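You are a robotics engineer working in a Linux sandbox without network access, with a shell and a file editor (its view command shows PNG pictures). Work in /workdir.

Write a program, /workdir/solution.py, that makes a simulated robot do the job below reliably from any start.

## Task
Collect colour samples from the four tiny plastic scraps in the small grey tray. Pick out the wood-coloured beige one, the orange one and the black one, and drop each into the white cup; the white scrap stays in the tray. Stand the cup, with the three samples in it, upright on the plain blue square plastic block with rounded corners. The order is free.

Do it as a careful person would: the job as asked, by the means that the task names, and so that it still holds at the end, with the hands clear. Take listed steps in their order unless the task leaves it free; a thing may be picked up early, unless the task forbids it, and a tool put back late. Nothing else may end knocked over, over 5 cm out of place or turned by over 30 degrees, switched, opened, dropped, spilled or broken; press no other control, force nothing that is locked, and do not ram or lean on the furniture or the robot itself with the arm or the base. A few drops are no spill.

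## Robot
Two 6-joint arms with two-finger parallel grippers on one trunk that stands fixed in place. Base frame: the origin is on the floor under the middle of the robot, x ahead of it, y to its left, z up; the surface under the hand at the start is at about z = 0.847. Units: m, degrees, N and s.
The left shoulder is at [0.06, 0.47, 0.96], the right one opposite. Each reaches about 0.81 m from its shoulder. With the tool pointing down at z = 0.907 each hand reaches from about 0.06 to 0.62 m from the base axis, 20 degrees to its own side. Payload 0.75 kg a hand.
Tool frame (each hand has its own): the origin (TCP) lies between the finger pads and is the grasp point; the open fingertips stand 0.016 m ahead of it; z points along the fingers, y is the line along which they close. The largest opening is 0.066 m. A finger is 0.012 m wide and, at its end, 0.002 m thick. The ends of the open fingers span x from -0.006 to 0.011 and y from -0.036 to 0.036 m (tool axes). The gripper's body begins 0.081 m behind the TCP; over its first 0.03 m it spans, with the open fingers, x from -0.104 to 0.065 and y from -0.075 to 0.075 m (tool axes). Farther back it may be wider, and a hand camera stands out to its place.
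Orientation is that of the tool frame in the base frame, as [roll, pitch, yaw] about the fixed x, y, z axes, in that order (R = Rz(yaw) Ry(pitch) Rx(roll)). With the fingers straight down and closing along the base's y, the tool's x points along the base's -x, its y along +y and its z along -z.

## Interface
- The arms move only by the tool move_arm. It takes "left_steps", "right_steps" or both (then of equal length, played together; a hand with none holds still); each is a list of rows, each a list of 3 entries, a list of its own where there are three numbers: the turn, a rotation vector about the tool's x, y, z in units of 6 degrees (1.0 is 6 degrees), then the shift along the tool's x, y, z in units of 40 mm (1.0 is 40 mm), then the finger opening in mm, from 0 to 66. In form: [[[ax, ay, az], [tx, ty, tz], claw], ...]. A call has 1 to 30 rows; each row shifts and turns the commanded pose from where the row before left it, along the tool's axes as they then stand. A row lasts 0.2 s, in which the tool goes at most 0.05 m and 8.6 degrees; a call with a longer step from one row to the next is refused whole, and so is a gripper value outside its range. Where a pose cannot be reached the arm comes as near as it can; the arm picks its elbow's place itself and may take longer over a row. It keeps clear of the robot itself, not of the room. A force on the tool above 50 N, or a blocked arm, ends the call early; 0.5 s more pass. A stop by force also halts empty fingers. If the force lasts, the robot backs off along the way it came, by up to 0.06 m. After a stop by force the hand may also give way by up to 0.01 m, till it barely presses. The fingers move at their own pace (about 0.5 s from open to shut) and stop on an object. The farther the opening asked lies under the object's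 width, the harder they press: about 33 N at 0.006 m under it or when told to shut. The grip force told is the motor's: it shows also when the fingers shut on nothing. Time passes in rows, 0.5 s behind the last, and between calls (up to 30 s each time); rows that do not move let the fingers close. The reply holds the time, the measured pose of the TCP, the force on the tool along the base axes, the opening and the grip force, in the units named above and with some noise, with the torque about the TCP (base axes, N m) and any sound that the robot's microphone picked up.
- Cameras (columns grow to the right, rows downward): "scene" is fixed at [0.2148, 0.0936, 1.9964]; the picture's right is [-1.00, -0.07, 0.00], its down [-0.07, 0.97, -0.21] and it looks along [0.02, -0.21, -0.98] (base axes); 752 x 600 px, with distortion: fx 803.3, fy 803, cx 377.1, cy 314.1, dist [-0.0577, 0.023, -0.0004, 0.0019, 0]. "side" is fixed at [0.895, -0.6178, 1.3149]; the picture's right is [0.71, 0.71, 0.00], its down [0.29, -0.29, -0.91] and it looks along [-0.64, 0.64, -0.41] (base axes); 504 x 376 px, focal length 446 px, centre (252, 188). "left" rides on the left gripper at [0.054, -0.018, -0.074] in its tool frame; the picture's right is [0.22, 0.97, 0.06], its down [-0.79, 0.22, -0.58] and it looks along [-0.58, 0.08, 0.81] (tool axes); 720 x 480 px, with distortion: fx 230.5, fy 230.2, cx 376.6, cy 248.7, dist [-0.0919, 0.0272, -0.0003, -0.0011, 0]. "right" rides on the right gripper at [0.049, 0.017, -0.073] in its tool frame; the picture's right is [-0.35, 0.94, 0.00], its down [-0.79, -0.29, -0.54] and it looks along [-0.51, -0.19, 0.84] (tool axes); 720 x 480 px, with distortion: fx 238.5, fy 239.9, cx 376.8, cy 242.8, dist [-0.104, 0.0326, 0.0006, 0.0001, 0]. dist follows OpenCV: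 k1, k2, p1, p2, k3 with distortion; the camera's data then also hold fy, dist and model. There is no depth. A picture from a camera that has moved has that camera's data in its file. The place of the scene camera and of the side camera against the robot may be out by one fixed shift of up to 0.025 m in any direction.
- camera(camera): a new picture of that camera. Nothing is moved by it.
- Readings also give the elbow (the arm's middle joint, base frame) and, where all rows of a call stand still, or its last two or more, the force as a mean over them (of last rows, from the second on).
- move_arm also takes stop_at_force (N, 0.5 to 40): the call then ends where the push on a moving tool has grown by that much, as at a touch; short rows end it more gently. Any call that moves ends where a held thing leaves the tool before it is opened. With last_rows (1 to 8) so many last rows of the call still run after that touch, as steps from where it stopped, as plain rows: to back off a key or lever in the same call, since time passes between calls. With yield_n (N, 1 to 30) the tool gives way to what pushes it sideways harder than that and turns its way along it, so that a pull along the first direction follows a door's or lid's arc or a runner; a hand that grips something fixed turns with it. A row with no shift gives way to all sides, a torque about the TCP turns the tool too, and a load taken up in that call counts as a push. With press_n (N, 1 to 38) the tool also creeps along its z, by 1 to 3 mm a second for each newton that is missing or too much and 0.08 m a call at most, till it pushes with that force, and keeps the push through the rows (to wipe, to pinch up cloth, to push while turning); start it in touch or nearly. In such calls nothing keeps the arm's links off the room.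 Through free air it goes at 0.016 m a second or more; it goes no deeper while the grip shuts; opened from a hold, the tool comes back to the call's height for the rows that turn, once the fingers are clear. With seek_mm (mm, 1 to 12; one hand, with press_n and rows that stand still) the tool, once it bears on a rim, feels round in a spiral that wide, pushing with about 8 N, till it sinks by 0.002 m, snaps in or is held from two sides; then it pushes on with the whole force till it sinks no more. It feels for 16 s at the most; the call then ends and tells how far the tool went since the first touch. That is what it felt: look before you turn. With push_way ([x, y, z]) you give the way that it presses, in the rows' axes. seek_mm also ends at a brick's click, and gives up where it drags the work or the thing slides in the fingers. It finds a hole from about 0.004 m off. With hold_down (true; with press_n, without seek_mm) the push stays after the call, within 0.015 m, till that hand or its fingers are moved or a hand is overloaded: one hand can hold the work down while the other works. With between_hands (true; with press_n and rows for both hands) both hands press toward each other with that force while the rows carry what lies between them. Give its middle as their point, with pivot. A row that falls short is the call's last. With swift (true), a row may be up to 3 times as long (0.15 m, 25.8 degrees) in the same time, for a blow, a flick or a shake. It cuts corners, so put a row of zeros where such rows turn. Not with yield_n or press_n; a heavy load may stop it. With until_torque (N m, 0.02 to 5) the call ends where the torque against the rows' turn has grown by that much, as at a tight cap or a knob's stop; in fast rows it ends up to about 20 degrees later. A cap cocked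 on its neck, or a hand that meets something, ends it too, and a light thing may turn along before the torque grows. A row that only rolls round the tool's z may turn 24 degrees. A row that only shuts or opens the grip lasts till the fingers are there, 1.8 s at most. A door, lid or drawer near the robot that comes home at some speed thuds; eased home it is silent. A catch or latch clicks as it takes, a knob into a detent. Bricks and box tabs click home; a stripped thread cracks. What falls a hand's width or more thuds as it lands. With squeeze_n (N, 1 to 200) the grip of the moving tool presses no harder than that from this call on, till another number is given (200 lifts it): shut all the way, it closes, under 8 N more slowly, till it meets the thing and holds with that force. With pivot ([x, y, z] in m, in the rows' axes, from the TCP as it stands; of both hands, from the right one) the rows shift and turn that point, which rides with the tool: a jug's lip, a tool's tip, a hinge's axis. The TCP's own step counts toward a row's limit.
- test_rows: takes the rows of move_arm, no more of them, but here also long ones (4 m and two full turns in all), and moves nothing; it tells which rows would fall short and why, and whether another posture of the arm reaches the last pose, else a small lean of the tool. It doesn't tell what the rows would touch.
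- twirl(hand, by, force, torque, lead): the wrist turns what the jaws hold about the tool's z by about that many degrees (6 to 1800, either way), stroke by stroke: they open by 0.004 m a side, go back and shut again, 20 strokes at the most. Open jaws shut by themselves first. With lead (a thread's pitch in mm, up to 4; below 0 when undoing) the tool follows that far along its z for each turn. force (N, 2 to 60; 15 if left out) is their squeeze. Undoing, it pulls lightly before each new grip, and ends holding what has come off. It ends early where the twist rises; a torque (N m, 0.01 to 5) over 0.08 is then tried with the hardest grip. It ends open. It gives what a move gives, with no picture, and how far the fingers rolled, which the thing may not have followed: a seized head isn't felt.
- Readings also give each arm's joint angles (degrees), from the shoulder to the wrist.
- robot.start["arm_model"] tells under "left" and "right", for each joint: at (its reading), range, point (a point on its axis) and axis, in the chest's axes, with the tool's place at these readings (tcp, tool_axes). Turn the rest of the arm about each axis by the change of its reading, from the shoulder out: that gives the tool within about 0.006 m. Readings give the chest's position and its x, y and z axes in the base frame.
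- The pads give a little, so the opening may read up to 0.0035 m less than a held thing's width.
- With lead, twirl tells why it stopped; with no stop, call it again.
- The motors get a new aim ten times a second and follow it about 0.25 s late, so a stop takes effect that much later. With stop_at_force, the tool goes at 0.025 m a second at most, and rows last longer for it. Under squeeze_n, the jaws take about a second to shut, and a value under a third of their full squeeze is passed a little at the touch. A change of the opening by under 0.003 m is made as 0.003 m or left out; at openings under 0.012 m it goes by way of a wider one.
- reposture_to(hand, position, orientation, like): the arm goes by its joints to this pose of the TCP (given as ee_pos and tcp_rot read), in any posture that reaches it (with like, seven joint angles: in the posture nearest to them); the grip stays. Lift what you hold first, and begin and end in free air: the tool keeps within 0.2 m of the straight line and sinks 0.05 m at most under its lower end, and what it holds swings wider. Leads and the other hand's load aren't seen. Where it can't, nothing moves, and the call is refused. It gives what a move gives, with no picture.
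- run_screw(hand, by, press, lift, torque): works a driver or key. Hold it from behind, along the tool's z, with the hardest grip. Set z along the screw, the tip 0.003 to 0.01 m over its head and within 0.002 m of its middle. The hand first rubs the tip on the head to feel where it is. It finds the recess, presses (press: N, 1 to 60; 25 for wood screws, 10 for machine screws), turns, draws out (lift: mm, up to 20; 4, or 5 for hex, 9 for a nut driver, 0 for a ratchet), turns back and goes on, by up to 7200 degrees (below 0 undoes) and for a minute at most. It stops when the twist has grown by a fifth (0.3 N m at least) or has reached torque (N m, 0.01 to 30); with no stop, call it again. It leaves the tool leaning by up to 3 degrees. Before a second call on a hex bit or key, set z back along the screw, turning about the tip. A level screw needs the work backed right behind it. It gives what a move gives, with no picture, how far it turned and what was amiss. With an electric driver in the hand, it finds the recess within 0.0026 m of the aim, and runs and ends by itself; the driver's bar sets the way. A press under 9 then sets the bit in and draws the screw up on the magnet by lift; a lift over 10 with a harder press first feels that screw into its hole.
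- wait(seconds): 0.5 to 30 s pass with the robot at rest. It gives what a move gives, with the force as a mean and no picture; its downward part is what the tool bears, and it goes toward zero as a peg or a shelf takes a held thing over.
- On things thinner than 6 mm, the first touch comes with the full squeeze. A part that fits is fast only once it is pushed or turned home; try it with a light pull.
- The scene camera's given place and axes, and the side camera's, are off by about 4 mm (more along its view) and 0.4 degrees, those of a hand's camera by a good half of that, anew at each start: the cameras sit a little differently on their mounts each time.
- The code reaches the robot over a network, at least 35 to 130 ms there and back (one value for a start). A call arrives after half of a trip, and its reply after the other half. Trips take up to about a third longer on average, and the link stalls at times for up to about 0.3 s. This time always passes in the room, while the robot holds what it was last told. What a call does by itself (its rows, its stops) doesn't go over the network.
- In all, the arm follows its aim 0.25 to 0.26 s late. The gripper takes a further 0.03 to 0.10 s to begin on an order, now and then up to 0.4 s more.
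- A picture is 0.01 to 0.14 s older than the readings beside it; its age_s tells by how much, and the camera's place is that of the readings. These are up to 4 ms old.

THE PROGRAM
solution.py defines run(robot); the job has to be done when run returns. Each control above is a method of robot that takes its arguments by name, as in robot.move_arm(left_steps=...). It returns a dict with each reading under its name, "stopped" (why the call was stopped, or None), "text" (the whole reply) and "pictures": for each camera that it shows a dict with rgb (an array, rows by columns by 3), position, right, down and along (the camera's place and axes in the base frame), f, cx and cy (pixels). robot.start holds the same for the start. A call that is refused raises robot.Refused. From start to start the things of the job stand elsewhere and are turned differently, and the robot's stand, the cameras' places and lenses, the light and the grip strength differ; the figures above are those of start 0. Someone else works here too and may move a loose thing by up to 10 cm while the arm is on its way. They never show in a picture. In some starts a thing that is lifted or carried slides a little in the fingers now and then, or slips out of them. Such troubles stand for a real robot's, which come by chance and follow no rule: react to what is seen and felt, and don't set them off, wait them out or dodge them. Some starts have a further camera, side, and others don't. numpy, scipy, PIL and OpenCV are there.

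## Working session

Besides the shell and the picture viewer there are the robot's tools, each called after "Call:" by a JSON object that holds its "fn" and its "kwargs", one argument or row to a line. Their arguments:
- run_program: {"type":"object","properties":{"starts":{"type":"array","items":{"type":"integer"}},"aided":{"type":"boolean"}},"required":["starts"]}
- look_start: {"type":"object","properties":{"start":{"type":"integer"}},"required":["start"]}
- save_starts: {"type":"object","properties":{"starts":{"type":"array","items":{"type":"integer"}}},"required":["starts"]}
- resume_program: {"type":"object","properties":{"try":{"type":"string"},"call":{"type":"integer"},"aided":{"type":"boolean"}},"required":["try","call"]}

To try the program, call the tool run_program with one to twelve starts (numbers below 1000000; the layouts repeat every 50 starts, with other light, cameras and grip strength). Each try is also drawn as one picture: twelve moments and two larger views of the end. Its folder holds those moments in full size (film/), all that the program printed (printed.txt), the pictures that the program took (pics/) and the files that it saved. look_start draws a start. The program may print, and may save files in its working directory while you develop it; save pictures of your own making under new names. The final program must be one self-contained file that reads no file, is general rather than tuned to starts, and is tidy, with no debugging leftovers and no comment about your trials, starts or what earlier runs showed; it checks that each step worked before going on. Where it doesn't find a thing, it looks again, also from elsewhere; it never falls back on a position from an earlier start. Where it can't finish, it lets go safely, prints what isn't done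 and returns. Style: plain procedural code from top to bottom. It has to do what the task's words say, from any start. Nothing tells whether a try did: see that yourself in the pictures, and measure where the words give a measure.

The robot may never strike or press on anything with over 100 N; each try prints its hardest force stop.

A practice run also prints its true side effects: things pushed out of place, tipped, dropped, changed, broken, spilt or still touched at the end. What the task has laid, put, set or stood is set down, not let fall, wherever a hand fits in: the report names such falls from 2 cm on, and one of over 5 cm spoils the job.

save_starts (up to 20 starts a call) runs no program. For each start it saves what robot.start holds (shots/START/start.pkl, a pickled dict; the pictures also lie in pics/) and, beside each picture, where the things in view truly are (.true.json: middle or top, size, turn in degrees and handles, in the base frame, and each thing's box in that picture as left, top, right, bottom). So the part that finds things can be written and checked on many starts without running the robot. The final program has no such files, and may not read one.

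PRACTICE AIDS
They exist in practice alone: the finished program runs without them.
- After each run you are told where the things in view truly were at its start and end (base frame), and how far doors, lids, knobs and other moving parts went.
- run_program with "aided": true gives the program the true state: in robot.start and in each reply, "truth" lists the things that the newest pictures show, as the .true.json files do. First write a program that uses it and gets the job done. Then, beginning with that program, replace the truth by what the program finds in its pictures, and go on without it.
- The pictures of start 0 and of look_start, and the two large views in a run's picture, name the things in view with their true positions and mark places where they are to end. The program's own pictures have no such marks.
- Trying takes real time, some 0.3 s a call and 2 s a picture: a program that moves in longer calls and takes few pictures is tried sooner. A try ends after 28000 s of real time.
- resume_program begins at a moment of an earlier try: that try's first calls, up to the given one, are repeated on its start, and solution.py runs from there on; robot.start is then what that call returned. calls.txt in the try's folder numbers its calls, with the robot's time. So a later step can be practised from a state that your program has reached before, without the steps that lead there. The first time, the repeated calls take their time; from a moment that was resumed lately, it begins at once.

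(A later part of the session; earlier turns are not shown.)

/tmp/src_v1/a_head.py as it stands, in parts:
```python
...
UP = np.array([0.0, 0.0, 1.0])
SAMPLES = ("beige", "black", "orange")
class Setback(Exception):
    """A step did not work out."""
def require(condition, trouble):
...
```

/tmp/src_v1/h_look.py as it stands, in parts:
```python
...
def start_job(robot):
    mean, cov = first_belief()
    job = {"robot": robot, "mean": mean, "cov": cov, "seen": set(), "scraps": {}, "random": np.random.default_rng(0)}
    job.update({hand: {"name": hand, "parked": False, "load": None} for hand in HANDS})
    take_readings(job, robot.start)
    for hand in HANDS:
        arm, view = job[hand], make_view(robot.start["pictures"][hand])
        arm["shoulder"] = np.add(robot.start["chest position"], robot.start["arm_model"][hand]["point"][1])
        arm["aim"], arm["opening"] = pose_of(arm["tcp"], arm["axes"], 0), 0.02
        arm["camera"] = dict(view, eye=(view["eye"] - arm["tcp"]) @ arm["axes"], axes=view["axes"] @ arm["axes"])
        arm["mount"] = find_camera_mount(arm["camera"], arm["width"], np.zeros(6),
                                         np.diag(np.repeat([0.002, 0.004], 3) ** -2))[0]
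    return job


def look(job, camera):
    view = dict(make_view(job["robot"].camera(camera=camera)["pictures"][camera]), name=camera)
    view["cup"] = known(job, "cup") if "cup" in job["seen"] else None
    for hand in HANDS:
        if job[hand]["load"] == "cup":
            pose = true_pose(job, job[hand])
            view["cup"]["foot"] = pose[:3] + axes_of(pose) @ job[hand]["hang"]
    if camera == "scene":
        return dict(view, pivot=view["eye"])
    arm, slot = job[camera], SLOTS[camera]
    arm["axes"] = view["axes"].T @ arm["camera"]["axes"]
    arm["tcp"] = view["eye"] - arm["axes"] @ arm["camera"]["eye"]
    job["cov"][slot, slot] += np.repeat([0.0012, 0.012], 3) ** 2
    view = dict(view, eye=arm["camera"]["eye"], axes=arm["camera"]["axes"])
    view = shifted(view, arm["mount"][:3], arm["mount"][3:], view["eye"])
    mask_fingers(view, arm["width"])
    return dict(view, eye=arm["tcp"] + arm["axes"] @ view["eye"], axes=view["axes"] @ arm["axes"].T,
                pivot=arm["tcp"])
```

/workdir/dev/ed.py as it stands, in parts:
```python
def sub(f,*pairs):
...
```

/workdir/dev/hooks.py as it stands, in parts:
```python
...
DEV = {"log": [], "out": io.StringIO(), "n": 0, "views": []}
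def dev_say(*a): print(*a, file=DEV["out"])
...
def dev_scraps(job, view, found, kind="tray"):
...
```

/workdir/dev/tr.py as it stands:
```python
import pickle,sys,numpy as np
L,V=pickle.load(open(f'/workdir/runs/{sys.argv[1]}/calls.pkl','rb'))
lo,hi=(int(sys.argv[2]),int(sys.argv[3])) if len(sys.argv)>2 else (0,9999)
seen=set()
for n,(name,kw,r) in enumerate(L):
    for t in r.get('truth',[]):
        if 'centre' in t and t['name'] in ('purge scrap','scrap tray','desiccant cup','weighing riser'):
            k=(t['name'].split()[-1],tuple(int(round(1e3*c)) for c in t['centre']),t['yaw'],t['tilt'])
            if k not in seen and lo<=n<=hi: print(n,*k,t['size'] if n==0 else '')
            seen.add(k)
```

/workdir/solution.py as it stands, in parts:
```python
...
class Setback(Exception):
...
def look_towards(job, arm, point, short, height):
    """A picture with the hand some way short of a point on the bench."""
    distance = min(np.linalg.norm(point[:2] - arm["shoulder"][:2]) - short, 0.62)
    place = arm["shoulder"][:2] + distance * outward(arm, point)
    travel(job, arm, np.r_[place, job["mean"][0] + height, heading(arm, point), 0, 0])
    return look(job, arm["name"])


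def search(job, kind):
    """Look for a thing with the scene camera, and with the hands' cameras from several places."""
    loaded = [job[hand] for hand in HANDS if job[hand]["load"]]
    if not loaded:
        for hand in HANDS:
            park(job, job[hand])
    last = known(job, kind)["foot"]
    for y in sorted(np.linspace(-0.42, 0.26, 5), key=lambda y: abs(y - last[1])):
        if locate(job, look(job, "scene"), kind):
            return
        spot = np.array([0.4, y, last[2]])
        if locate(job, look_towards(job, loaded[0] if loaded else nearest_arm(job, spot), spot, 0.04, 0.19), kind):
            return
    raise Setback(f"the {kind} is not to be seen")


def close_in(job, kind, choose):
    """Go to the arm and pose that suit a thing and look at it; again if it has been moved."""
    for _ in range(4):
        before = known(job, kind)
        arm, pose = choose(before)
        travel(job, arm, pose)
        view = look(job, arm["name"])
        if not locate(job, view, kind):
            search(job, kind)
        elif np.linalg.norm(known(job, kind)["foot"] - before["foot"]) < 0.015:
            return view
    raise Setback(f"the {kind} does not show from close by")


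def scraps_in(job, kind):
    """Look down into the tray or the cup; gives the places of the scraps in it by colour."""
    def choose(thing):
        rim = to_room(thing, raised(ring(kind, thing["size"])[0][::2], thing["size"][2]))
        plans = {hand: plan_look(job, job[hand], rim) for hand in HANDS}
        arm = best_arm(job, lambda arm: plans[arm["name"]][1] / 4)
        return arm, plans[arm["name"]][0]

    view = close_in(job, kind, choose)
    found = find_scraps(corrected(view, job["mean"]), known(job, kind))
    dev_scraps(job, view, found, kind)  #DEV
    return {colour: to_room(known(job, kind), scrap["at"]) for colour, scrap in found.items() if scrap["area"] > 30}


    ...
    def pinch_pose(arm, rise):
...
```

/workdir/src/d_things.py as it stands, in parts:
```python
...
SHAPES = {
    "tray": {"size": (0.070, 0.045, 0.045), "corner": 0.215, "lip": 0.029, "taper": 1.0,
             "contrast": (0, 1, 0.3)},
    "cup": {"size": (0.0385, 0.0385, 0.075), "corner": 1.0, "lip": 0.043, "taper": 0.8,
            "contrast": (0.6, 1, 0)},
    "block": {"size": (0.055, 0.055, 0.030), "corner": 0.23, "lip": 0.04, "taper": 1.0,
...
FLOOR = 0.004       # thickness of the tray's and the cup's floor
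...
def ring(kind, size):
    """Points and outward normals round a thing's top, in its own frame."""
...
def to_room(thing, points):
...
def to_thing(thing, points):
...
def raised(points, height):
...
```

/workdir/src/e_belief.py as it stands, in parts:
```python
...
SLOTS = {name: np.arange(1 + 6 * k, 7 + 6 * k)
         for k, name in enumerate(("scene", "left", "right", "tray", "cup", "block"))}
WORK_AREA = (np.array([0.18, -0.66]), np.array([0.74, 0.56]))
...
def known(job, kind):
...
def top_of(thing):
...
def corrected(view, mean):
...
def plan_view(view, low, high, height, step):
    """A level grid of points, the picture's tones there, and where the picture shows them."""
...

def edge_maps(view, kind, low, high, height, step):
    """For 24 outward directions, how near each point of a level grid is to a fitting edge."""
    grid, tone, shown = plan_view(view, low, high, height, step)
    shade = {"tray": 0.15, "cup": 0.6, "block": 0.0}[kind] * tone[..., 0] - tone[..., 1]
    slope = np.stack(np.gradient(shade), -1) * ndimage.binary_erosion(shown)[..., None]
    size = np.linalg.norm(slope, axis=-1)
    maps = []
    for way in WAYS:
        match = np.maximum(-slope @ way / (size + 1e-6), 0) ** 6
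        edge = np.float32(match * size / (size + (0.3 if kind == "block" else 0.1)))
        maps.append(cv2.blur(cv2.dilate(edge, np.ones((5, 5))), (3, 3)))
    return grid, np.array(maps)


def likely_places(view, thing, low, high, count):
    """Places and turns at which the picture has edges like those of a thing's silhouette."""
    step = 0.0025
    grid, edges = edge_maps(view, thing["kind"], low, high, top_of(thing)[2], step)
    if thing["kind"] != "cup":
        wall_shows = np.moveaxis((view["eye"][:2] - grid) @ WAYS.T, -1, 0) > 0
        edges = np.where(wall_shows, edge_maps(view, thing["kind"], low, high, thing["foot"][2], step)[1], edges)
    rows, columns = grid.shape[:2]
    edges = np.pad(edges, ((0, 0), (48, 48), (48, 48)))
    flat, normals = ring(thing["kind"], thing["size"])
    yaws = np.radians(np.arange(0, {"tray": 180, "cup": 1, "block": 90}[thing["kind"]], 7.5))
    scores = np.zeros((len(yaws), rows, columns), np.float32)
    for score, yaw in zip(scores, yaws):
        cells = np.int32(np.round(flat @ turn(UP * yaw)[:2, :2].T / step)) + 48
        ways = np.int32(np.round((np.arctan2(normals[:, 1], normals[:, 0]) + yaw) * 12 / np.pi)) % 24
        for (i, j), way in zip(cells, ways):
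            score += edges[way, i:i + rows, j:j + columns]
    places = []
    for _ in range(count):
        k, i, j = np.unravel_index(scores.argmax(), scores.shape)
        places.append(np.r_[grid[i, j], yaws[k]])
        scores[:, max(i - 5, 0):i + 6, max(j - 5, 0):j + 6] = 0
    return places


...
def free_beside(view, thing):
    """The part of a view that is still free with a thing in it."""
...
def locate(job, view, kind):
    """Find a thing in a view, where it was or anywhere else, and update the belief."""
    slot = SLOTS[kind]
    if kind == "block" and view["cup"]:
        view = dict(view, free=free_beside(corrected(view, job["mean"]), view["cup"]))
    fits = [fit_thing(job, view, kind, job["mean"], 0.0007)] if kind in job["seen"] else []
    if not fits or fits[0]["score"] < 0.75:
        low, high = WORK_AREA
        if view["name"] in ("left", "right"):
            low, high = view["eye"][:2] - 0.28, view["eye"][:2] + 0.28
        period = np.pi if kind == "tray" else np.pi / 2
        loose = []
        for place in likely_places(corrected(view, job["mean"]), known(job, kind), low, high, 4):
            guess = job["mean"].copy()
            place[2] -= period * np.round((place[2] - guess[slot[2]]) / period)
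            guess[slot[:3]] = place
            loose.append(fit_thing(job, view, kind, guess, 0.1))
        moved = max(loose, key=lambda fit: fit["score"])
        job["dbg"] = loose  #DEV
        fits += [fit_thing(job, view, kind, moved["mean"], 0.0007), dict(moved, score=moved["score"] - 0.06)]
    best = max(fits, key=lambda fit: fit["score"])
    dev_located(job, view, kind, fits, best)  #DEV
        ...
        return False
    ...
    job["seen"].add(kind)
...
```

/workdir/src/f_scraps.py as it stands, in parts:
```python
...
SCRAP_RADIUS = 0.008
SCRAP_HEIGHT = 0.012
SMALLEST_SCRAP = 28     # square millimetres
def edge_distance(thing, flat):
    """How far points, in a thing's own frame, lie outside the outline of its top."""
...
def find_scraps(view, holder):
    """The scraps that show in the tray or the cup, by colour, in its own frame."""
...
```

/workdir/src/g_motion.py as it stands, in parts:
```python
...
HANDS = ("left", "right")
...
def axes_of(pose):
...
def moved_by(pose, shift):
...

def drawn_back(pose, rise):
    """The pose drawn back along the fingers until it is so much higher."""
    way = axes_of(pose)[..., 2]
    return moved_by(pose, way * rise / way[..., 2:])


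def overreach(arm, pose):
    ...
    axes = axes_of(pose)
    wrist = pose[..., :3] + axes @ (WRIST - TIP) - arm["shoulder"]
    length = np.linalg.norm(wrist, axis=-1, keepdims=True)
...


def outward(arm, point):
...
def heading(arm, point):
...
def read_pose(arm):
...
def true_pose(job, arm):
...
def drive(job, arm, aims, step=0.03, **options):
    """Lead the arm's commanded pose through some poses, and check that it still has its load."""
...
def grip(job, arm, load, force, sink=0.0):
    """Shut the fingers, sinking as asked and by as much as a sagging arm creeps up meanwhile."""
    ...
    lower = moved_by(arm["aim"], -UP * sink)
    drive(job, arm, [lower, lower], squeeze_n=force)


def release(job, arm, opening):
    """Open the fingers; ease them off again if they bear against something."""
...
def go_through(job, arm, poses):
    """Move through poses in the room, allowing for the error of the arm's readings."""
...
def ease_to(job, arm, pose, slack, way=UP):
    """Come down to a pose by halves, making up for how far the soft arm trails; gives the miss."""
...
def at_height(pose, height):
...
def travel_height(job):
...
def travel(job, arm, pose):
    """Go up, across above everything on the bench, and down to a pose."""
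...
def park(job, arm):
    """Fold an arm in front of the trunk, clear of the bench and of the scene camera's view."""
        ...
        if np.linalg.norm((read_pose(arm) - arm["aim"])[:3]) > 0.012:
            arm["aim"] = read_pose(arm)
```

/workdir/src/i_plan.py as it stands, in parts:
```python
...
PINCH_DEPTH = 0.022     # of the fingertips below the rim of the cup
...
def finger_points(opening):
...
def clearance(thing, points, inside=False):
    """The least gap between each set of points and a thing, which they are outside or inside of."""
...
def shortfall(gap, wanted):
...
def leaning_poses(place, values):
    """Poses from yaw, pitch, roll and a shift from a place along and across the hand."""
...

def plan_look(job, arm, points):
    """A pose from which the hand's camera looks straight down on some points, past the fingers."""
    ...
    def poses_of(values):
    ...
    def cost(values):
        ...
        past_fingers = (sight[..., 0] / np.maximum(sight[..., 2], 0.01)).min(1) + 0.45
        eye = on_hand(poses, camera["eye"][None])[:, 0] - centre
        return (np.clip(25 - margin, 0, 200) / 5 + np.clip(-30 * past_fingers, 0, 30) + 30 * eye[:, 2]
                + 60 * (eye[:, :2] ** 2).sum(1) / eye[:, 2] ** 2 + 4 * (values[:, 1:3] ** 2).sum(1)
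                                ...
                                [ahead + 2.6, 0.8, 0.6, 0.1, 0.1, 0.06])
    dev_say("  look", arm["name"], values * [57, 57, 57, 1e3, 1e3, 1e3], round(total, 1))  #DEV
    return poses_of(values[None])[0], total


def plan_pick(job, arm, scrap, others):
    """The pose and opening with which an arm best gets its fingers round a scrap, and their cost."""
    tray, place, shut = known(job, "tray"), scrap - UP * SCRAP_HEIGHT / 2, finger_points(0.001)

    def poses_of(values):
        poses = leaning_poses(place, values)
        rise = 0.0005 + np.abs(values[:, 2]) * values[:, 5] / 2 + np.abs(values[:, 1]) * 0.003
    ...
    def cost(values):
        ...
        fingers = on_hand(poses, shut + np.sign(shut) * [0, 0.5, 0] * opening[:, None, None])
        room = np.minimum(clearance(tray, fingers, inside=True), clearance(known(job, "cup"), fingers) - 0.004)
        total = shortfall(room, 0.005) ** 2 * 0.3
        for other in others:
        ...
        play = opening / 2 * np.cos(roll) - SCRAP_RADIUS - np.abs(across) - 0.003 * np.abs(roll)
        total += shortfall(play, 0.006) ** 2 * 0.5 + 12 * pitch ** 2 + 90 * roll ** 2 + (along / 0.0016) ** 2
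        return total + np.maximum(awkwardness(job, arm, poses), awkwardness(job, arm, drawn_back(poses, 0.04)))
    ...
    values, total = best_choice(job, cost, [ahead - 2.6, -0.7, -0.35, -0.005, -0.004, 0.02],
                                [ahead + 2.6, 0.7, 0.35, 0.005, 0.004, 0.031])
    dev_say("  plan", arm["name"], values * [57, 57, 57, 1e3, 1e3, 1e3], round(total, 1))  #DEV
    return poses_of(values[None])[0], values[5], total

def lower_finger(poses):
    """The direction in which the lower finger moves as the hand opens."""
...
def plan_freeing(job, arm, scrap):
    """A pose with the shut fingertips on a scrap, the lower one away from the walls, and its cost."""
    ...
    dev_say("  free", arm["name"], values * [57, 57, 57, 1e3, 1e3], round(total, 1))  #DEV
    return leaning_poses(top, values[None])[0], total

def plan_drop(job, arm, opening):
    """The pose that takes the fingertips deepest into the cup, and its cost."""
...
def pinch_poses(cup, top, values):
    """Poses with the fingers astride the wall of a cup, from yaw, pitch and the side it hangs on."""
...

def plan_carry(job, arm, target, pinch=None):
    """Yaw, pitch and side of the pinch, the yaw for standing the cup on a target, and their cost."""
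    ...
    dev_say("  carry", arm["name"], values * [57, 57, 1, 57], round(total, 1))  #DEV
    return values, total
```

```bash
cd /workdir && cat > src/j_find.py <<'EOF'


# ---------------------------------------------------------------- finding things

def nearest_arm(job, point):
    return min((job[hand] for hand in HANDS), key=lambda arm: np.linalg.norm(point - arm["shoulder"]))


def loaded_arm(job):
    return next((job[hand] for hand in HANDS if job[hand]["load"]), None)


def cheapest(plans):
    """The plan that costs least, with a little preference for the arm that is already out."""
    return min(plans, key=lambda plan: plan["cost"] + plan.get("later", 0) + 1.5 * plan["arm"]["parked"])


def look_towards(job, arm, point, short, height):
    """A picture with the hand some way short of a point on the bench."""
    distance = min(np.linalg.norm(point[:2] - arm["shoulder"][:2]) - short, 0.62)
    place = arm["shoulder"][:2] + distance * outward(arm, point)
    pose = np.r_[place, job["mean"][0] + height, heading(arm, point), 0, 0]
    travel(job, arm, at_height(pose, travel_height(job)))
    return look(job, arm["name"])


def search(job, kind):
    """Look for a thing with the scene camera, and with the hands' cameras from several places."""
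    last = known(job, kind)["foot"]
    spots = [np.array([x, y, last[2]]) for x in (0.38, 0.52) for y in np.linspace(-0.42, 0.3, 4)]
    for spot in [last] + sorted(spots, key=lambda spot: np.linalg.norm(spot - last)):
        park_arms(job)
        if locate(job, look(job, "scene"), kind):
            return
        if locate(job, look_towards(job, nearest_arm(job, spot), spot, 0.04, 0.19), kind):
            return
    raise Setback(f"the {kind} is not to be seen standing anywhere")


def survey(job):
    """Find everything anew. Gives the scene, with the tray and the cup masked."""
    park_arms(job)
    view = look(job, "scene")
    for kind in ("block", "cup", "tray"):
        if not locate(job, view, kind):
            search(job, kind)
    for kind in ("cup", "tray"):
        view["free"] = free_beside(corrected(view, job["mean"]), known(job, kind))
    return view


def first_look(job):
    job["first scene"] = survey(job)
    foot = known(job, "tray")["foot"]
    locate(job, look_towards(job, nearest_arm(job, foot), foot, 0.07, 0.13), "tray")


def close_in(job, kind, make_plan):
    """Go to where a plan wants to look at a thing; plan again if the thing has been moved.

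    Gives the plan, the picture, and how far the thing is from where the plan took it to be.
    """
    for _ in range(4):
        before, plan = known(job, kind)["foot"], make_plan()
        travel(job, plan["arm"], plan["hover"])
        view = look(job, plan["arm"]["name"])
        if not locate(job, view, kind):
            search(job, kind)
        elif np.linalg.norm(known(job, kind)["foot"] - before) < 0.015:
            return dict(plan, view=view, origin=before)
    raise Setback(f"the {kind} does not show from close by")


def confirm(job, arm, kind):
    """Check with the hand's camera that a thing is still where it was."""
    before = known(job, kind)["foot"]
    require(locate(job, look(job, arm["name"]), kind), f"the {kind} does not show under the hand")
    require(np.linalg.norm(known(job, kind)["foot"] - before) < 0.006, f"the {kind} has moved")


def rim_of(thing):
    return to_room(thing, raised(ring(thing["kind"], thing["size"])[0][::2], thing["size"][2]))


def scraps_in(job, kind, aside=0.0):
    """Look down into the tray or the cup; gives the places of the scraps in it by colour."""
    def make_plan():
        return cheapest(plan_look(job, job[hand], rim_of(known(job, kind)), aside) for hand in HANDS)

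    view = close_in(job, kind, make_plan)["view"]
    found = find_scraps(corrected(view, job["mean"]), known(job, kind))
    dev_scraps(job, view, found, kind)  #DEV
    job["in " + kind] = {colour: to_room(known(job, kind), scrap["at"]) for colour, scrap in found.items()
                         if scrap["area"] > SMALLEST_SCRAP}
    return job["in " + kind]


def find_stray(job):
    """Where something of a scrap's size has appeared since the first picture, if anywhere."""
    first, view = job["first scene"], survey(job)
    change = view["tone"] - first["tone"]
    change -= ndimage.median_filter(change[::4, ::4], (11, 11, 1)).repeat(4, 0).repeat(4, 1)[:len(change), :change.shape[1]]
    view = dict(corrected(view, job["mean"]), tone=change, free=view["free"] * first["free"])
    block, step = known(job, "block"), 0.002
    grid, change, shown = plan_view(view, *WORK_AREA, job["mean"][0] + SCRAP_HEIGHT / 2, step)
    strength = ndimage.gaussian_filter(np.linalg.norm(change, axis=-1) * shown, 1)
    labels, count = ndimage.label(ndimage.binary_closing(strength > 0.05 + 2 * np.median(strength[shown]), iterations=2))
    strays = []
    for label in range(1, count + 1):
        cells, weights = grid[labels == label], strength[labels == label]
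        if len(cells) > 12: dev_say("   stray", cells.mean(0) * 1e3, len(cells), np.ptp(cells, axis=0) * 1e3, round(weights.sum(), 1), round(np.median(strength[shown]), 3))  #DEV
        if len(cells) > 12 and np.ptp(cells, axis=0).max() < 0.036:
            strays.append((weights.sum(), np.average(cells, 0, weights ** 2)))
    if not strays:
        return None
    place = np.r_[max(strays, key=lambda stray: stray[0])[1], job["mean"][0] + SCRAP_HEIGHT / 2]
    higher = place + (view["eye"] - place) * block["size"][2] / (view["eye"] - place)[2]
    return higher if edge_distance(block, to_thing(block, higher)) < 0 else place
EOF
cat > src/k_run.py <<'EOF'


# ---------------------------------------------------------------- collecting the samples

def reach_into_tray(job, arm, pose):
    """Bring the fingertips down to a pose in the tray, steering by the tray's rim."""
    tray = known(job, "tray")
    spot, start = to_thing(tray, pose[:3]), top_of(tray)[2] + 0.03 - pose[2]
    travel(job, arm, drawn_back(pose, start))
    for rise, slack in ((start - 0.022, 0.005), (0.018, 0.005), (0, 0.0015)):
        found = locate(job, look(job, arm["name"]), "tray")
        shift = to_room(known(job, "tray"), spot) - pose[:3]
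        require(found or rise < 0.02, "the tray does not show under the hand")
        require(np.linalg.norm(shift) < 0.02 and abs(known(job, "tray")["yaw"] - tray["yaw"]) < 0.1,
                "the tray has moved")
        miss = ease_to(job, arm, drawn_back(moved_by(pose, shift), rise), slack, way_back(pose))
    require(np.linalg.norm(miss) < 0.007, "the fingers did not get down into the tray")


def free_scrap(job, scrap):
    """Draw a scrap out of a corner: one finger drags it while the other holds the tray back."""
    plan = cheapest(plan_freeing(job, job[hand], scrap) for hand in HANDS)
    arm, pose = plan["arm"], plan["pose"]
    arm["opening"] = 0
    reach_into_tray(job, arm, pose)
    way = lower_finger(pose)
    for spread in (0, 0.007, 0.007, 0.007, 0.007):
        arm["opening"] += spread
        above = true_pose(job, arm)[2] + way[2] * arm["opening"] / 2 - pose[2]
        shift = np.r_[way[:2] * spread / 2, -np.clip(above + 0.001, -0.001, 0.003)]
        drive(job, arm, [moved_by(arm["aim"], shift)])


def lift_scrap(job, plan, name):
    arm = plan["arm"]
    grip(job, arm, name, 12, -lower_finger(plan["pose"])[2] * (plan["opening"] / 2 - SCRAP_RADIUS))
    go_through(job, arm, [moved_by(arm["taken at"], UP * 0.03), moved_by(drawn_back(arm["taken at"], 0.045), UP * 0.03)])
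    return arm


def samples_in_tray(job):
    """The colours still to be fetched that show in the tray; looks again from the sides if need be."""
    for aside in (0, 0.035, -0.035):
        scraps = scraps_in(job, "tray", aside)
        wanted = [colour for colour in SAMPLES
                  if colour in scraps and (colour not in job["in cup"] or "white" in scraps)]
        if wanted or (job["dropped"] >= len(SAMPLES) and "white" in scraps):
            break
    return wanted


def take_from_tray(job):
    """Lift the sample that is easiest to get at; gives the arm, or None if there is none left."""
    for may_free in (True, False):
        plans = []
        for colour in samples_in_tray(job):
            others = dict(job["in tray"])
            scrap = others.pop(colour)
            plans += [dict(plan_pick(job, job[hand], scrap, others.values()), colour=colour) for hand in HANDS]
        if not plans:
            return None
        dropping = {hand: plan_drop(job, job[hand], 0.024)["cost"] for hand in HANDS}
        plan = cheapest(dict(plan, later=0.4 * dropping[plan["arm"]["name"]] + 8 * job["tries"][plan["colour"]])
                        for plan in plans)
        dev_say("  chose", plan["colour"], plan["arm"]["name"], round(plan["cost"], 1))  #DEV
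        if not may_free or plan["cost"] < 30 / (1 + job["tries"][plan["colour"]]):
            break
        free_scrap(job, job["in tray"][plan["colour"]])
    job["tries"][plan["colour"]] += 1
    plan["arm"]["opening"] = plan["opening"]
    reach_into_tray(job, plan["arm"], plan["pose"])
    return lift_scrap(job, plan, plan["colour"] + " scrap")


def take_stray(job):
    """Lift a sample that has fallen beside the tray; gives the arm, or None if there is none."""
    place = find_stray(job)
    if place is None:
        return None
    patch = {"kind": "tray", "foot": place - UP * (FLOOR + SCRAP_HEIGHT / 2), "yaw": 0,
             "size": np.array([0.03, 0.03, SCRAP_HEIGHT])}
    arm = cheapest(dict(plan_pick(job, job[hand], place, []), later=0.4 * plan_drop(job, job[hand], 0.024)["cost"])
                   for hand in HANDS)["arm"]
    travel(job, arm, plan_look(job, arm, rim_of(patch), 0)["hover"])
    view = look(job, arm["name"])
    locate(job, view, min(SHAPES, key=lambda kind: np.linalg.norm(known(job, kind)["foot"] - place)))
    near = [scrap for scrap in find_scraps(corrected(view, job["mean"]), patch).values()
            if scrap["area"] > SMALLEST_SCRAP / 2 and np.linalg.norm(scrap["at"][:2]) < 0.015]
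    dev_say("   patch", [(round(s["area"]), s["at"] * 1e3) for s in near])  #DEV
    if near:
        place = to_room(patch, max(near, key=lambda scrap: scrap["area"])["at"])
    plan = plan_pick(job, arm, place, [])
    arm["opening"] = plan["opening"]
    travel(job, arm, drawn_back(plan["pose"], 0.1))
    miss = ease_to(job, arm, plan["pose"], 0.0015, way_back(plan["pose"]))
    require(np.linalg.norm(miss) < 0.007, "the fingers did not get down to the stray scrap")
    return lift_scrap(job, plan, "stray scrap")


def drop_in_cup(job, arm):
    opening = arm["width"] + 0.009
    plan = close_in(job, "cup", lambda: feasible(plan_drop(job, arm, opening), "cup"))
    pose = moved_by(plan["pose"], known(job, "cup")["foot"] - plan["origin"])
    ease_to(job, arm, at_height(pose, top_of(known(job, "cup"))[2] + 0.014), 0.008)
    confirm(job, arm, "cup")
    miss = ease_to(job, arm, moved_by(plan["pose"], known(job, "cup")["foot"] - plan["origin"]), 0.004)
    require(np.linalg.norm(miss[:2]) < 0.012, "the fingers did not get into the cup")
    release(job, arm, opening)
    job["dropped"] += 1


def missing_samples(job):
    return [colour for colour in SAMPLES if colour not in job["in cup"]]


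def collect_samples(job):
    while True:
        arm = loaded_arm(job) or take_from_tray(job)
        if not arm and (missing_samples(job) or job["dropped"] < len(SAMPLES)):
            arm = take_stray(job)
        if not arm:
            return
        drop_in_cup(job, arm)
        scraps_in(job, "cup")
        require(len(missing_samples(job)) <= max(len(SAMPLES) - job["dropped"], 0), "a sample does not show in the cup")


# ---------------------------------------------------------------- standing the cup on the block

def take_cup(job, target):
    """Pinch the cup's wall so that it can be stood on a target; gives the arm."""
    plan = close_in(job, "cup", lambda: feasible(cheapest(plan_carry(job, job[hand], target) for hand in HANDS), "cup"))
    arm = plan["arm"]
    arm.update(opening=0.024, pinch=plan["pinch"])
    ease_to(job, arm, pinch_pose(known(job, "cup"), plan["pinch"], PINCH_DEPTH + 0.012), 0.005)
    confirm(job, arm, "cup")
    pose = pinch_pose(known(job, "cup"), plan["pinch"], 0)
    miss = ease_to(job, arm, pose, 0.003)
    require(np.linalg.norm(miss[:2]) < 0.008 and miss[2] < 0.008, "the fingers did not get astride the cup's wall")
    grip(job, arm, "cup", 15)
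    arm["hang"] = (known(job, "cup")["foot"] - np.r_[pose[:2], arm["taken at"][2]]) @ axes_of(arm["taken at"])
    return arm


def set_down(job, arm, pose):
    """Lower the hand's load from above a pose until it stands, and let go."""
    ease_to(job, arm, moved_by(pose, UP * 0.012), 0.005)
    ease_to(job, arm, moved_by(pose, UP * -0.002), 0.002)
    if arm["load"] == "cup":
        slot = SLOTS["cup"][:2]
        job["mean"][slot] = hanging_foot(job, arm)[:2]
        job["cov"][slot, slot] += 0.006 ** 2
    release(job, arm, arm["width"] + 0.016)


def carry_to_block(job, arm):
    for _ in range(3):
        target = top_of(known(job, "block"))
        pose = feasible(plan_carry(job, arm, target, arm["pinch"]), "block")["end"]
        travel(job, arm, at_height(pose, travel_height(job)))
        require(any(locate(job, look(job, camera), "block") for camera in (arm["name"], "scene")),
                "the block does not show under the cup")
        if np.linalg.norm(top_of(known(job, "block")) - target) < 0.015:
            return set_down(job, arm, np.r_[top_of(known(job, "block")) - axes_of(pose) @ arm["hang"], pose[3:]])
    raise Setback("the block keeps moving")


def cup_is_on_block(job):
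    return np.linalg.norm((known(job, "cup")["foot"] - known(job, "block")["foot"])[:2]) < 0.018


def stand_cup(job):
    if not cup_is_on_block(job):
        target = top_of(known(job, "block"))
        arm = cheapest(plan_carry(job, job[hand], target) for hand in HANDS)["arm"]
        if not locate(job, look_towards(job, arm, target, 0.03, 0.13), "block"):
            search(job, "block")
        carry_to_block(job, take_cup(job, top_of(known(job, "block"))))
    scraps_in(job, "cup")
    require(cup_is_on_block(job), "the cup is not on the middle of the block")


# ---------------------------------------------------------------- the job

def put_back(job, arm):
    travel(job, arm, at_height(arm["taken at"], travel_height(job)))
    set_down(job, arm, arm["taken at"])


def clear_hands(job):
    if loaded_arm(job):
        put_back(job, loaded_arm(job))
    park_arms(job)


def attempt(job, step, count):
    """Do a step; after a setback, look at everything anew and do it again."""
    for tries in range(count):
        try:
            if tries and step is not clear_hands:
                if loaded_arm(job) and loaded_arm(job)["load"] == "cup":
                    put_back(job, loaded_arm(job))
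                survey(job)
            step(job)
            return True
        except (Setback, job["robot"].Refused) as trouble:
            print("Setback:", trouble)
            dev_say("SETBACK", trouble)  #DEV
            for hand in HANDS: job[hand]["parked"] or look(job, hand)  #DEV
    return False


def run(robot):
    job = start_job(robot)
    stood = False
    if attempt(job, first_look, 2):
        for _ in range(2):
            attempt(job, collect_samples, 7)
            stood = attempt(job, stand_cup, 4)
            if not missing_samples(job):
                break
    clear = attempt(job, clear_hands, 3)
    undone = [f"the {colour} scrap is not seen in the cup" for colour in missing_samples(job)]
    undone += ["the white scrap is not seen in the tray"] * ("white" not in job["in tray"])
    undone += ["the cup does not stand on the block"] * (not stood) + ["the hands are not clear"] * (not clear)
    print("Not done: " + "; ".join(undone) if undone else "Done.")
EOF
cd dev; python3 - <<'EOF'
from ed import *
sub('g_motion.py','''def drawn_back(pose, rise):
    """The pose drawn back along the fingers until it is so much higher."""
    way = axes_of(pose)[..., 2]
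    return moved_by(pose, way * rise / way[..., 2:])
''','''def way_back(pose):
    """The way back along the fingers, for each metre of height."""
    way = axes_of(pose)[..., 2]
    return way / way[..., 2:]


def drawn_back(pose, rise):
    return moved_by(pose, way_back(pose) * rise)
''','''squeeze_n=force)
''','''squeeze_n=force)
    arm["taken at"] = true_pose(job, arm)
''','''            arm["aim"] = read_pose(arm)
''','''            arm["aim"] = read_pose(arm)


def park_arms(job):
    for hand in HANDS:
        park(job, job[hand])
''')
sub('h_look.py','''"seen": set(), "scraps": {}, "random": np.random.default_rng(0)}''','''"seen": set(), "random": np.random.default_rng(0),
           "in tray": {}, "in cup": {}, "dropped": 0, "tries": dict.fromkeys(SAMPLES, 0)}''',
'''            pose = true_pose(job, job[hand])
            view["cup"]["foot"] = pose[:3] + axes_of(pose) @ job[hand]["hang"]
''','''            view["cup"]["foot"] = hanging_foot(job, job[hand])
''','def look(job','''def hanging_foot(job, arm):
    """Where the foot of the cup in a hand is."""
    pose = true_pose(job, arm)
    return pose[:3] + axes_of(pose) @ arm["hang"]


def look(job''')
sub('i_plan.py','def plan_look(job, arm, points):','def plan_look(job, arm, points, aside):',
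'[:, 0] - centre\n','[:, 0] - centre - [0, aside, 0]\n',
'''[57, 57, 57, 1e3, 1e3, 1e3], round(total, 1))  #DEV
    return poses_of(values[None])[0], total


def plan_pick''','''[57, 57, 57, 1e3, 1e3, 1e3], round(total, 1))  #DEV
    return {"arm": arm, "hover": poses_of(values[None])[0], "cost": total / 4}


def plan_pick''',
'''finger_points(0.001)
''','''finger_points(0.001)
    in_tray = edge_distance(tray, to_thing(tray, scrap)) < 0
    leeway = 0.006 if in_tray else 0.010
''','''        room = np.minimum(clearance(tray, fingers, inside=True), clearance(known(job, "cup"), fingers) - 0.004)
''','''        room = np.min([clearance(tray, fingers, in_tray), clearance(known(job, "cup"), fingers) - 0.004,
                       clearance(known(job, "block"), fingers + UP * 0.005)], 0)
''','shortfall(play, 0.006) ** 2 * 0.5 + 12','18 * np.maximum(1 - play / leeway, 0) ** 2 + 12','0.004, 0.031])','0.004, 0.019 + 2 * leeway])',
'return poses_of(values[None])[0], values[5], total','return {"arm": arm, "pose": poses_of(values[None])[0], "opening": values[5], "cost": total}',
'return leaning_poses(top, values[None])[0], total','return {"arm": arm, "pose": leaning_poses(top, values[None])[0], "cost": total}',
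'''    return poses_of(values[None])[0], total
''','''    pose = poses_of(values[None])[0]
    return {"arm": arm, "pose": pose, "hover": at_height(pose, top_of(cup)[2] + 0.04), "cost": total}
''','''def plan_carry''','''def pinch_pose(cup, pinch, rise):
    return pinch_poses(cup, top_of(cup) + UP * rise, pinch[None])[0]


def plan_carry''','''    return values, total
''','''    return {"arm": arm, "pinch": values[:3], "hover": pinch_pose(cup, values, PINCH_DEPTH + 0.04),
            "end": pinch_pose(dict(cup, foot=target), values[[3, 1, 2]], 0), "cost": total}


def feasible(plan, kind):
    require(plan["cost"] < 45, f"the {kind} is out of reach")
    return plan
''')
sub('e_belief.py','''def edge_maps(view, kind, low''','''def edge_maps(view, thing, low''','''    shade = {"tray": 0.15, "cup": 0.6, "block": 0.0}[kind] * tone[..., 0] - tone[..., 1]
''','''    kind = thing["kind"]
    shade = {"tray": 0.15, "cup": 0.6, "block": 0.0}[kind] * tone[..., 0] - (not thing["on block"]) * tone[..., 1]
''','edge_maps(view, thing["kind"], low, high, top_of','edge_maps(view, thing, low, high, top_of','edge_maps(view, thing["kind"], low, high, thing','edge_maps(view, thing, low, high, thing',
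'''        loose = []
        for place in likely_places(corrected(view, job["mean"]), known(job, kind), low, high, 4):
''','''        thing = dict(known(job, kind), **{"foot": UP * job["mean"][0], "on block": False})
        places = likely_places(corrected(view, job["mean"]), thing, low, high, 4)
        if kind == "cup" and "block" in job["seen"]:
            top = top_of(known(job, "block"))
            thing.update({"foot": top, "on block": True})
            places += likely_places(corrected(view, job["mean"]), thing, top[:2] - 0.06, top[:2] + 0.06, 1)
        loose = []
        for place in places:
''')
EOF
cd ..; python3 dev/build.py
```

```text
1316 lines
unused: ['time']
```

Call:
{"fn": "run_program", "kwargs": {
  "starts": [4],
  "aided": true
}}

```text
start 4: the program ran to its end; ended at 222 s after 160 calls; force stops 0; side effects: none; picture: runs/014_start4/film.png
truly, at the start (base frame, m): purge scrap middle [0.34, 0.117, 0.864], turned -14.0 degrees; desiccant cup middle [0.362, -0.226, 0.892], turned 87.0 degrees; purge scrap middle [0.352, 0.084, 0.864], turned 23.0 degrees; purge scrap middle [0.375, 0.069, 0.864], turned 169.0 degrees; weighing riser top [0.489, -0.394, 0.885], turned 5.0 degrees; weighing riser middle [0.489, -0.394, 0.87], turned 9.0 degrees; sanding block middle [0.612, -0.304, 0.869], turned -27.0 degrees; purge scrap middle [0.357, 0.024, 0.864], turned -104.0 degrees; scrap tray middle [0.358, 0.068, 0.878], turned -104.0 degrees
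truly, at the end (base frame, m): purge scrap middle [0.484, -0.398, 0.896], turned -144.0 degrees; desiccant cup middle [0.489, -0.389, 0.925], turned 65.0 degrees; purge scrap middle [0.501, -0.402, 0.898], turned 57.0 degrees; weighing riser top [0.489, -0.395, 0.885], turned 5.0 degrees; scrap tray middle [0.358, 0.073, 0.878], turned -103.0 degrees; purge scrap middle [0.358, 0.028, 0.864], turned -103.0 degrees
truly, parts that move: dryer heat dial turns from -50 (shut) to 50 (open) degrees: -50 at the start, -50 to -50 on the way, -50 at the end; dryer start key slides from 0 (shut) to 2 (open) mm: -0 at the start, -0 to -0 on the way, -0 at the end
Setback: the beige scrap is not in the fingers
Setback: the stray scrap is not in the fingers
Done.
```

```bash
cd /workdir && grep -n "SETBACK" runs/014_start4/dev.txt; grep -v "ease miss\|^  look\|^  drop" runs/014_start4/dev.txt | awk '/chose beige/{f=1} f{print} /release<drop/ && f{exit}' | cut -c1-215; python3 dev/tr.py 014_start4 60 140 | grep scrap | tr '\n' ';'
```

```text
156:SETBACK the beige scrap is not in the fingers
206:SETBACK the stray scrap is not in the fingers
  chose beige left 11.3
 65 t92 r go_through<park<travel [82, -215, 210, 85, 0, 0] lag [ 2.1  4.6 -3.7] F [1, 14, 7] w25.0 g0 
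 66 t95 l go_through<travel<reach_into_tray [352, 93, 79, -17, -8, 17] lag [ 1.5 -0.4  2.8] F [3, -6, 6] w28.6 g0 
 67   left sees tray 0/1 score 0.88 m1.00 v0.59 c3 [360.2  69.7 856.1] 78 [66.9 44.3 45.9] err [ 3.6 -1.1 -1.3 -0.3  0.4  2.4]
 68 t96 l ease_to<reach_into_tray<take_from_tray [348, 99, 50, -17, -9, 19] lag [  0.7   0.5 -14.2] F [15, -22, 3] w28.6 g0 
 69   left sees tray 0/1 score 0.81 m0.96 v0.50 c0 [360.2  69.8 856.1] 78 [66.9 44.3 45.9] err [ 3.4 -1.2 -1.5 -0.3  0.5  2.5]
 70 t98 l ease_to<reach_into_tray<take_from_tray [346, 108, 36, -17, -8, 19] lag [  1.    1.4 -16.5] F [16, -23, 0] w28.6 g0 
 71 t98 l ease_to<reach_into_tray<take_from_tray [343, 111, 27, -16, -8, 19] lag [  1.1   1.8 -16.4] F [16, -20, 0] w28.6 g0 
 72   left sees tray 1/3 score 0.67 m0.83 v0.47 c1 [360.3  69.8 856.1] 78 [66.8 44.3 45.9] err [ 3.  -1.2 -1.9 -0.2 -0.1  2.4]
 73 t100 l ease_to<reach_into_tray<take_from_tray [342, 114, 19, -16, -8, 19] lag [  1.1   1.8 -15.2] F [14, -19, -1] w28.6 g0 
 74 t101 l ease_to<reach_into_tray<take_from_tray [341, 116, 13, -17, -8, 18] lag [  0.3   2.3 -16. ] F [14, -21, -1] w28.6 g0 
 75 t101 l ease_to<reach_into_tray<take_from_tray [341, 116, 10, -17, -8, 18] lag [  0.7   1.6 -14.5] F [14, -20, 0] w28.6 g0 
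 76 t102 l ease_to<reach_into_tray<take_from_tray [341, 117, 8, -16, -8, 18] lag [  1.    2.  -15.5] F [14, -20, -2] w28.6 g0 
 77 t103 l grip<lift_scrap<take_from_tray [341, 118, 6, -16, -8, 18] lag [  0.5   2.5 -13.5] F [6, -9, 0] w16.6 g9 
 78 t104 l go_through<lift_scrap<take_from_tray [348, 105, 78, -16, -8, 19] lag [ 1.1  2.7 -2.7] F [-15, 22, -6] w16.4 g11 
 79 t109 l go_through<travel<close_in [362, -117, 121, -51, 17, -28] lag [0. 0. 0.] F [-11, 22, -9] w0.0 g13 stopped in row 16 (left hand): the held thing left the tool; the commanded pose is now the measured one he
SETBACK the beige scrap is not in the fingers
 81 t113 l go_through<park<park_arms [81, 217, 212, -85, 0, -2] lag [ 1.3 -3.1 -1.5] F [2, -12, 7] w0.0 g13 
 82   scene sees block 0/1 score 1.00 m1.00 v1.00 c0 [ 490.8 -395.1  856.1] 9 [53.2 53.2 29. ] err [ -6.8  -7.  -14.   -0.    0.1  -0.2]
 82   scene sees cup 0/1 score 0.87 m0.87 v1.00 c0 [ 363.2 -227.3  856.1] -0 [39.6 39.6 77.2] err [ -6.9  -6.8 -14.   -0.1   0.1  -0.3]
 82   scene sees tray 0/1 score 0.89 m0.89 v1.00 c1 [359.9  71.  856.3] 78 [66.8 44.3 45.8] err [ -6.6  -7.8 -15.1  -0.    0.1  -0.3]
 83 t116 l go_through<travel<close_in [388, 54, 140, -33, -5, -6] lag [-1.4  0.5  4.6] F [-21, 24, -11] w0.0 g12 
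 84   left sees tray 0/1 score 1.00 m1.00 v1.00 c0 [359.9  71.  856.3] 78 [66.8 44.3 45.9] err [ 2.7 -0.4 -1.3 -0.1  0.2  2.1]
 84   scraps ora a0 (-0.3 -0.3) bei a0 (-0.3 -0.3) whi a107 (-43.6 -11.4) bla a1 (-54.8 39.5)
 85 t118 l go_through<travel<close_in [398, 86, 123, -33, -3, -3] lag [  0.5  -2.8 -11.8] F [19, -22, 7] w0.0 g13 
 86   left sees tray 0/1 score 1.00 m1.00 v1.00 c0 [359.9  71.  856.3] 78 [66.8 44.3 45.9] err [ 2.8 -0.5 -1.5 -0.1  0.4  2.1]
 86   scraps ora a0 (-0.3 -0.3) bei a0 (-0.3 -0.3) whi a101 (-44.0 -10.5) bla a0 (-56.8 39.7)
 87 t120 l go_through<travel<close_in [396, 18, 153, -12, -5, -18] lag [1.3 3.5 5. ] F [-20, 22, -12] w0.0 g13 
 88   left sees tray 0/1 score 1.00 m1.00 v1.00 c0 [359.8  71.1 856.4] 78 [66.8 44.3 45.9] err [ 2.9 -0.7 -1.3  0.   0.4  1.9]
 88   scraps ora a0 (-0.3 -0.3) bei a0 (-0.3 -0.3) whi a102 (-43.6 -10.8) bla a0 (-59.0 36.2)
 89 t124 l go_through<park<park_arms [81, 217, 211, -85, 0, -1] lag [ 1.4 -3.3 -2.6] F [1, -12, 7] w0.0 g12 
 90   scene sees block 0/1 score 1.00 m1.00 v1.00 c0 [ 490.2 -394.8  856.4] 9 [53.2 53.2 28.9] err [ -6.6  -7.8 -15.4  -0.    0.1  -0.3]
 90   scene sees cup 0/1 score 0.87 m0.87 v1.00 c0 [ 363.2 -227.   856.4] -0 [39.6 39.6 77.1] err [ -6.6  -7.7 -15.5  -0.    0.1  -0.3]
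 90   scene sees tray 0/1 score 0.92 m0.92 v1.00 c0 [359.8  71.2 856.3] 78 [66.8 44.3 45.9] err [ -6.7  -7.7 -15.6  -0.    0.1  -0.3]
   stray [317.3 124.5] 30 [ 8. 26.] 2.4 0.009
   stray [370.4 147.6] 224 [86. 26.] 21.5 0.009
   stray [ 343.6 -131.9] 146 [18. 36.] 25.3 0.009
  plan left [-15.6  18.8  -1.7  -0.6   1.   36.1] 2.1
  plan right [-16.   17.5  19.9   0.7  -1.7  37.8] 17.4
 91 t128 l go_through<travel<take_stray [338, 86, 125, -84, 4, -1] lag [-2.3  0.5  6. ] F [-7, 8, -1] w0.0 g13 
 92   left sees tray 0/1 score 0.90 m1.00 v0.68 c0 [359.8  71.2 856.3] 77 [66.8 44.3 45.9] err [ 3.  -0.9 -1.8 -0.1  0.7  2. ]
   patch []
  plan left [-193.6  -11.2   -1.3    0.6   -0.    38.5] 1.4
 93 t132 l go_through<travel<take_stray [300, 127, 103, -194, 11, -2] lag [ 1.6 -1.3  1.5] F [6, -9, 4] w39.0 g0 
 94 t134 l ease_to<take_stray<collect_samples [307, 124, 60, -195, 12, -2] lag [ 0.9 -3.7  9.1] F [0, -4, 6] w39.0 g0 
 95 t135 l ease_to<take_stray<collect_samples [312, 125, 31, -195, 11, -2] lag [ 1.1 -4.8  9.3] F [1, -3, 6] w39.0 g0 
 96 t136 l ease_to<take_stray<collect_samples [315, 125, 16, -195, 11, -2] lag [ 1.5 -5.2  8.8] F [1, -3, 6] w39.0 g0 
 97 t137 l ease_to<take_stray<collect_samples [316, 125, 9, -194, 11, -2] lag [ 1.7 -5.6  8.9] F [1, -3, 5] w39.0 g0 
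 98 t138 l ease_to<take_stray<collect_samples [317, 125, 4, -195, 11, -2] lag [ 1.8 -5.5  8.1] F [0, -5, 6] w39.0 g0 
 99 t139 l ease_to<take_stray<collect_samples [318, 125, 3, -195, 11, -2] lag [ 2.7 -5.5  9.1] F [1, -4, 6] w39.0 g0 
100 t141 l grip<lift_scrap<take_stray [317, 127, 0, -195, 11, -2] lag [ 1.5 -4.3  6.9] F [-3, 2, 2] w0.0 g6 
SETBACK the stray scrap is not in the fingers
102 t146 l go_through<park<park_arms [82, 218, 212, -85, 1, -1] lag [ 1.9 -1.5 -1.9] F [2, -12, 6] w0.0 g6 
103   scene sees block 0/1 score 1.00 m1.00 v1.00 c0 [ 490.2 -394.9  856.3] 9 [53.1 53.1 28.9] err [ -6.7  -7.7 -15.6  -0.    0.1  -0.3]
103   scene sees cup 0/1 score 0.87 m0.87 v1.00 c0 [ 363.2 -227.   856.3] -0 [39.6 39.6 77.1] err [ -6.7  -7.6 -15.7  -0.1   0.1  -0.3]
103   scene sees tray 0/1 score 0.92 m0.92 v1.00 c0 [359.8  71.2 856.3] 77 [66.8 44.3 45.9] err [ -6.8  -7.6 -15.8  -0.1   0.1  -0.3]
104 t150 l go_through<travel<close_in [392, 51, 142, -27, -6, -13] lag [-0.9  2.6  3.9] F [-20, 20, -9] w0.0 g6 
105   left sees tray 0/1 score 1.00 m1.00 v1.00 c0 [359.7  71.2 856.3] 77 [66.8 44.3 45.9] err [ 3.3 -0.9 -1.4 -0.   0.7  1.8]
105   scraps ora a0 (-0.3 -0.3) bei a0 (-0.3 -0.3) whi a108 (-43.8 -10.7) bla a0 (54.6 39.2)
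106 t152 l go_through<travel<close_in [400, 91, 107, -25, -4, -4] lag [ -0.6  -2.3 -10.3] F [18, -20, 6] w0.0 g6 
107   left sees tray 0/1 score 1.00 m1.00 v1.00 c0 [359.8  71.1 856.3] 77 [66.8 44.3 45.9] err [ 3.3 -0.7 -1.5 -0.   0.8  1.8]
107   scraps ora a0 (-0.3 -0.3) bei a0 (-0.3 -0.3) whi a107 (-43.8 -10.8) bla a0 (-57.1 39.7)
108 t154 l go_through<travel<close_in [388, 20, 161, -9, -5, -16] lag [-1.1  4.   4.5] F [-19, 22, -10] w0.0 g6 
109   left sees tray 0/1 score 1.00 m1.00 v1.00 c0 [359.7  71.2 856.4] 77 [66.8 44.3 45.9] err [ 3.3 -0.8 -1.4 -0.1  0.8  1.7]
109   scraps ora a0 (-0.3 -0.3) bei a0 (-0.3 -0.3) whi a97 (-43.4 -11.3) bla a0 (-56.0 37.6)
110 t157 l go_through<park<park_arms [79, 218, 211, -85, 0, -1] lag [-0.4 -1.8 -2.2] F [2, -12, 6] w0.0 g6 
111   scene sees block 0/1 score 1.00 m1.00 v1.00 c0 [ 490.2 -394.9  856.4] 9 [53.1 53.1 28.9] err [ -6.8  -7.6 -15.9  -0.1   0.1  -0.3]
111   scene sees cup 0/1 score 0.86 m0.86 v1.00 c0 [ 363.2 -227.   856.4] -0 [39.6 39.6 77.1] err [ -6.8  -7.5 -16.   -0.1   0.1  -0.3]
111   scene sees tray 0/1 score 0.94 m0.94 v1.00 c0 [359.8  71.2 856.4] 77 [66.8 44.3 45.9] err [ -6.9  -7.5 -16.   -0.1   0.1  -0.3]
   stray [318.4 129. ] 20 [ 6. 14.] 1.7 0.009
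   stray [371.1 147.9] 237 [86. 28.] 22.2 0.009
   stray [ 343.5 -132.1] 144 [18. 32.] 25.3 0.009
  plan left [-66.4  24.    0.3   0.    0.1  38. ] 2.1
  plan right [59.9 -1.3 -0.2 -0.  -0.8 38.7] 0.1
112 t161 r go_through<travel<take_stray [356, -93, 115, 50, -13, 9] lag [ 0.6 -0.4 -2.4] F [-13, -14, -3] w25.0 g0 
113   right sees cup 1/3 score 0.41 m0.58 v0.40 c4 [ 363.2 -226.8  856.6] -0 [39.5 39.5 77.1] err [-1.   0.9  2.6  1.9  1.3 -4.4]
   patch [(21, array([-2.4, -3.7, 10. ]))]
  plan right [66.3 -0.4 -0.1  0.1  0.9 37.9] 0.1
114 t164 r go_through<travel<take_stray [343, -135, 87, 66, -2, -3] lag [  2.9   1.3 -13.2] F [14, 16, 2] w37.9 g0 
115 t166 r ease_to<take_stray<collect_samples [339, -138, 43, 67, 0, -1] lag [  1.8   0.2 -14.3] F [12, 16, 0] w37.9 g0 
116 t167 r ease_to<take_stray<collect_samples [341, -135, 35, 67, 1, 0] lag [ 2.4  1.7 -1.1] F [4, 5, 5] w37.9 g0 
117 t168 r ease_to<take_stray<collect_samples [341, -137, 20, 66, 0, 0] lag [2.8 1.8 1.2] F [-1, -1, 4] w37.9 g0 
118 t169 r ease_to<take_stray<collect_samples [341, -137, 11, 67, 0, 0] lag [3.5 1.9 1.7] F [1, 0, 5] w37.9 g0 
119 t170 r ease_to<take_stray<collect_samples [341, -137, 6, 66, 0, 0] lag [4.2 2.2 1.9] F [3, 4, 6] w37.9 g0 
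120 t170 r ease_to<take_stray<collect_samples [340, -137, 1, 67, 0, -1] lag [4.4 1.8 2.6] F [3, 3, 6] w37.9 g0 
121 t172 r grip<lift_scrap<take_stray [339, -136, -1, 67, 0, -1] lag [3.  2.7 0.5] F [0, 1, 7] w18.5 g10 
122 t174 r go_through<lift_scrap<take_stray [338, -138, 53, 67, -2, -3] lag [ -1.   -2.3 -21.3] F [-1, -1, -10] w18.4 g10 
123 t176 r go_through<travel<close_in [363, -229, 106, 38, -2, -7] lag [  0.8   2.7 -11.2] F [15, 15, 3] w18.4 g10 
124   right sees cup 0/3 score 0.63 m0.68 v0.83 c1 [ 363.1 -227.3  856.3] -0 [39.6 39.6 77.1] err [-0.4  0.8  2.2  3.2  0.5 -3.6]
125 t178 r ease_to<drop_in_cup<collect_samples [363, -232, 91, 38, 0, -6] lag [  0.7   2.7 -11.6] F [15, 13, 2] w18.4 g10 
126   right sees cup 0/3 score 0.61 m0.68 v0.78 c1 [ 363.3 -227.4  856.3] -0 [39.6 39.6 77.1] err [-1.1  1.   2.2  3.4  0.2 -3.5]
127 t179 r ease_to<drop_in_cup<collect_samples [363, -232, 82, 38, 1, -5] lag [ 0.5  2.4 -4.6] F [8, 8, 4] w18.4 g10 
128 t180 r ease_to<drop_in_cup<collect_samples [364, -232, 79, 37, 1, -5] lag [1.7 2.1 3.7] F [3, 2, 6] w18.4 g10 
129 t181 r ease_to<drop_in_cup<collect_samples [362, -231, 68, 38, 0, -5] lag [1.1 2.5 2.9] F [1, 2, 7] w18.4 g10 
130 t182 r ease_to<drop_in_cup<collect_samples [363, -233, 58, 37, 0, -6] lag [1.8 1.8 2.5] F [2, 2, 7] w18.4 g10 
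131 t183 r release<drop_in_cup<collect_samples [363, -232, 58, 38, 0, -6] lag [1.6 2.  1.9] F [0, 0, 4] w27.4 g0 
60 scrap (369, -238, 865) -174.0 90 ;60 scrap (342, -230, 864) 126.0 0 ;77 scrap (339, 120, 865) -10.0 3 ;78 scrap (347, 108, 937) -10.0 4 ;79 scrap (342, -137, 861) -172.0 90 ;121 scrap (336, -133, 861) -172.0 90 ;122 scrap (336, -135, 915) -168.0 88 ;123 scrap (361, -225, 967) 174.0 84 ;125 scrap (360, -230, 952) 171.0 86 ;127 scrap (360, -230, 943) 169.0 86 ;128 scrap (361, -230, 940) 168.0 86 ;129 scrap (360, -229, 929) 170.0 86 ;130 scrap (361, -230, 920) 171.0 85 ;131 scrap (363, -236, 864) -119.0 0 ;131 scrap (380, -232, 865) 82.0 90 ;131 scrap (343, -231, 864) 125.0 0 ;
```

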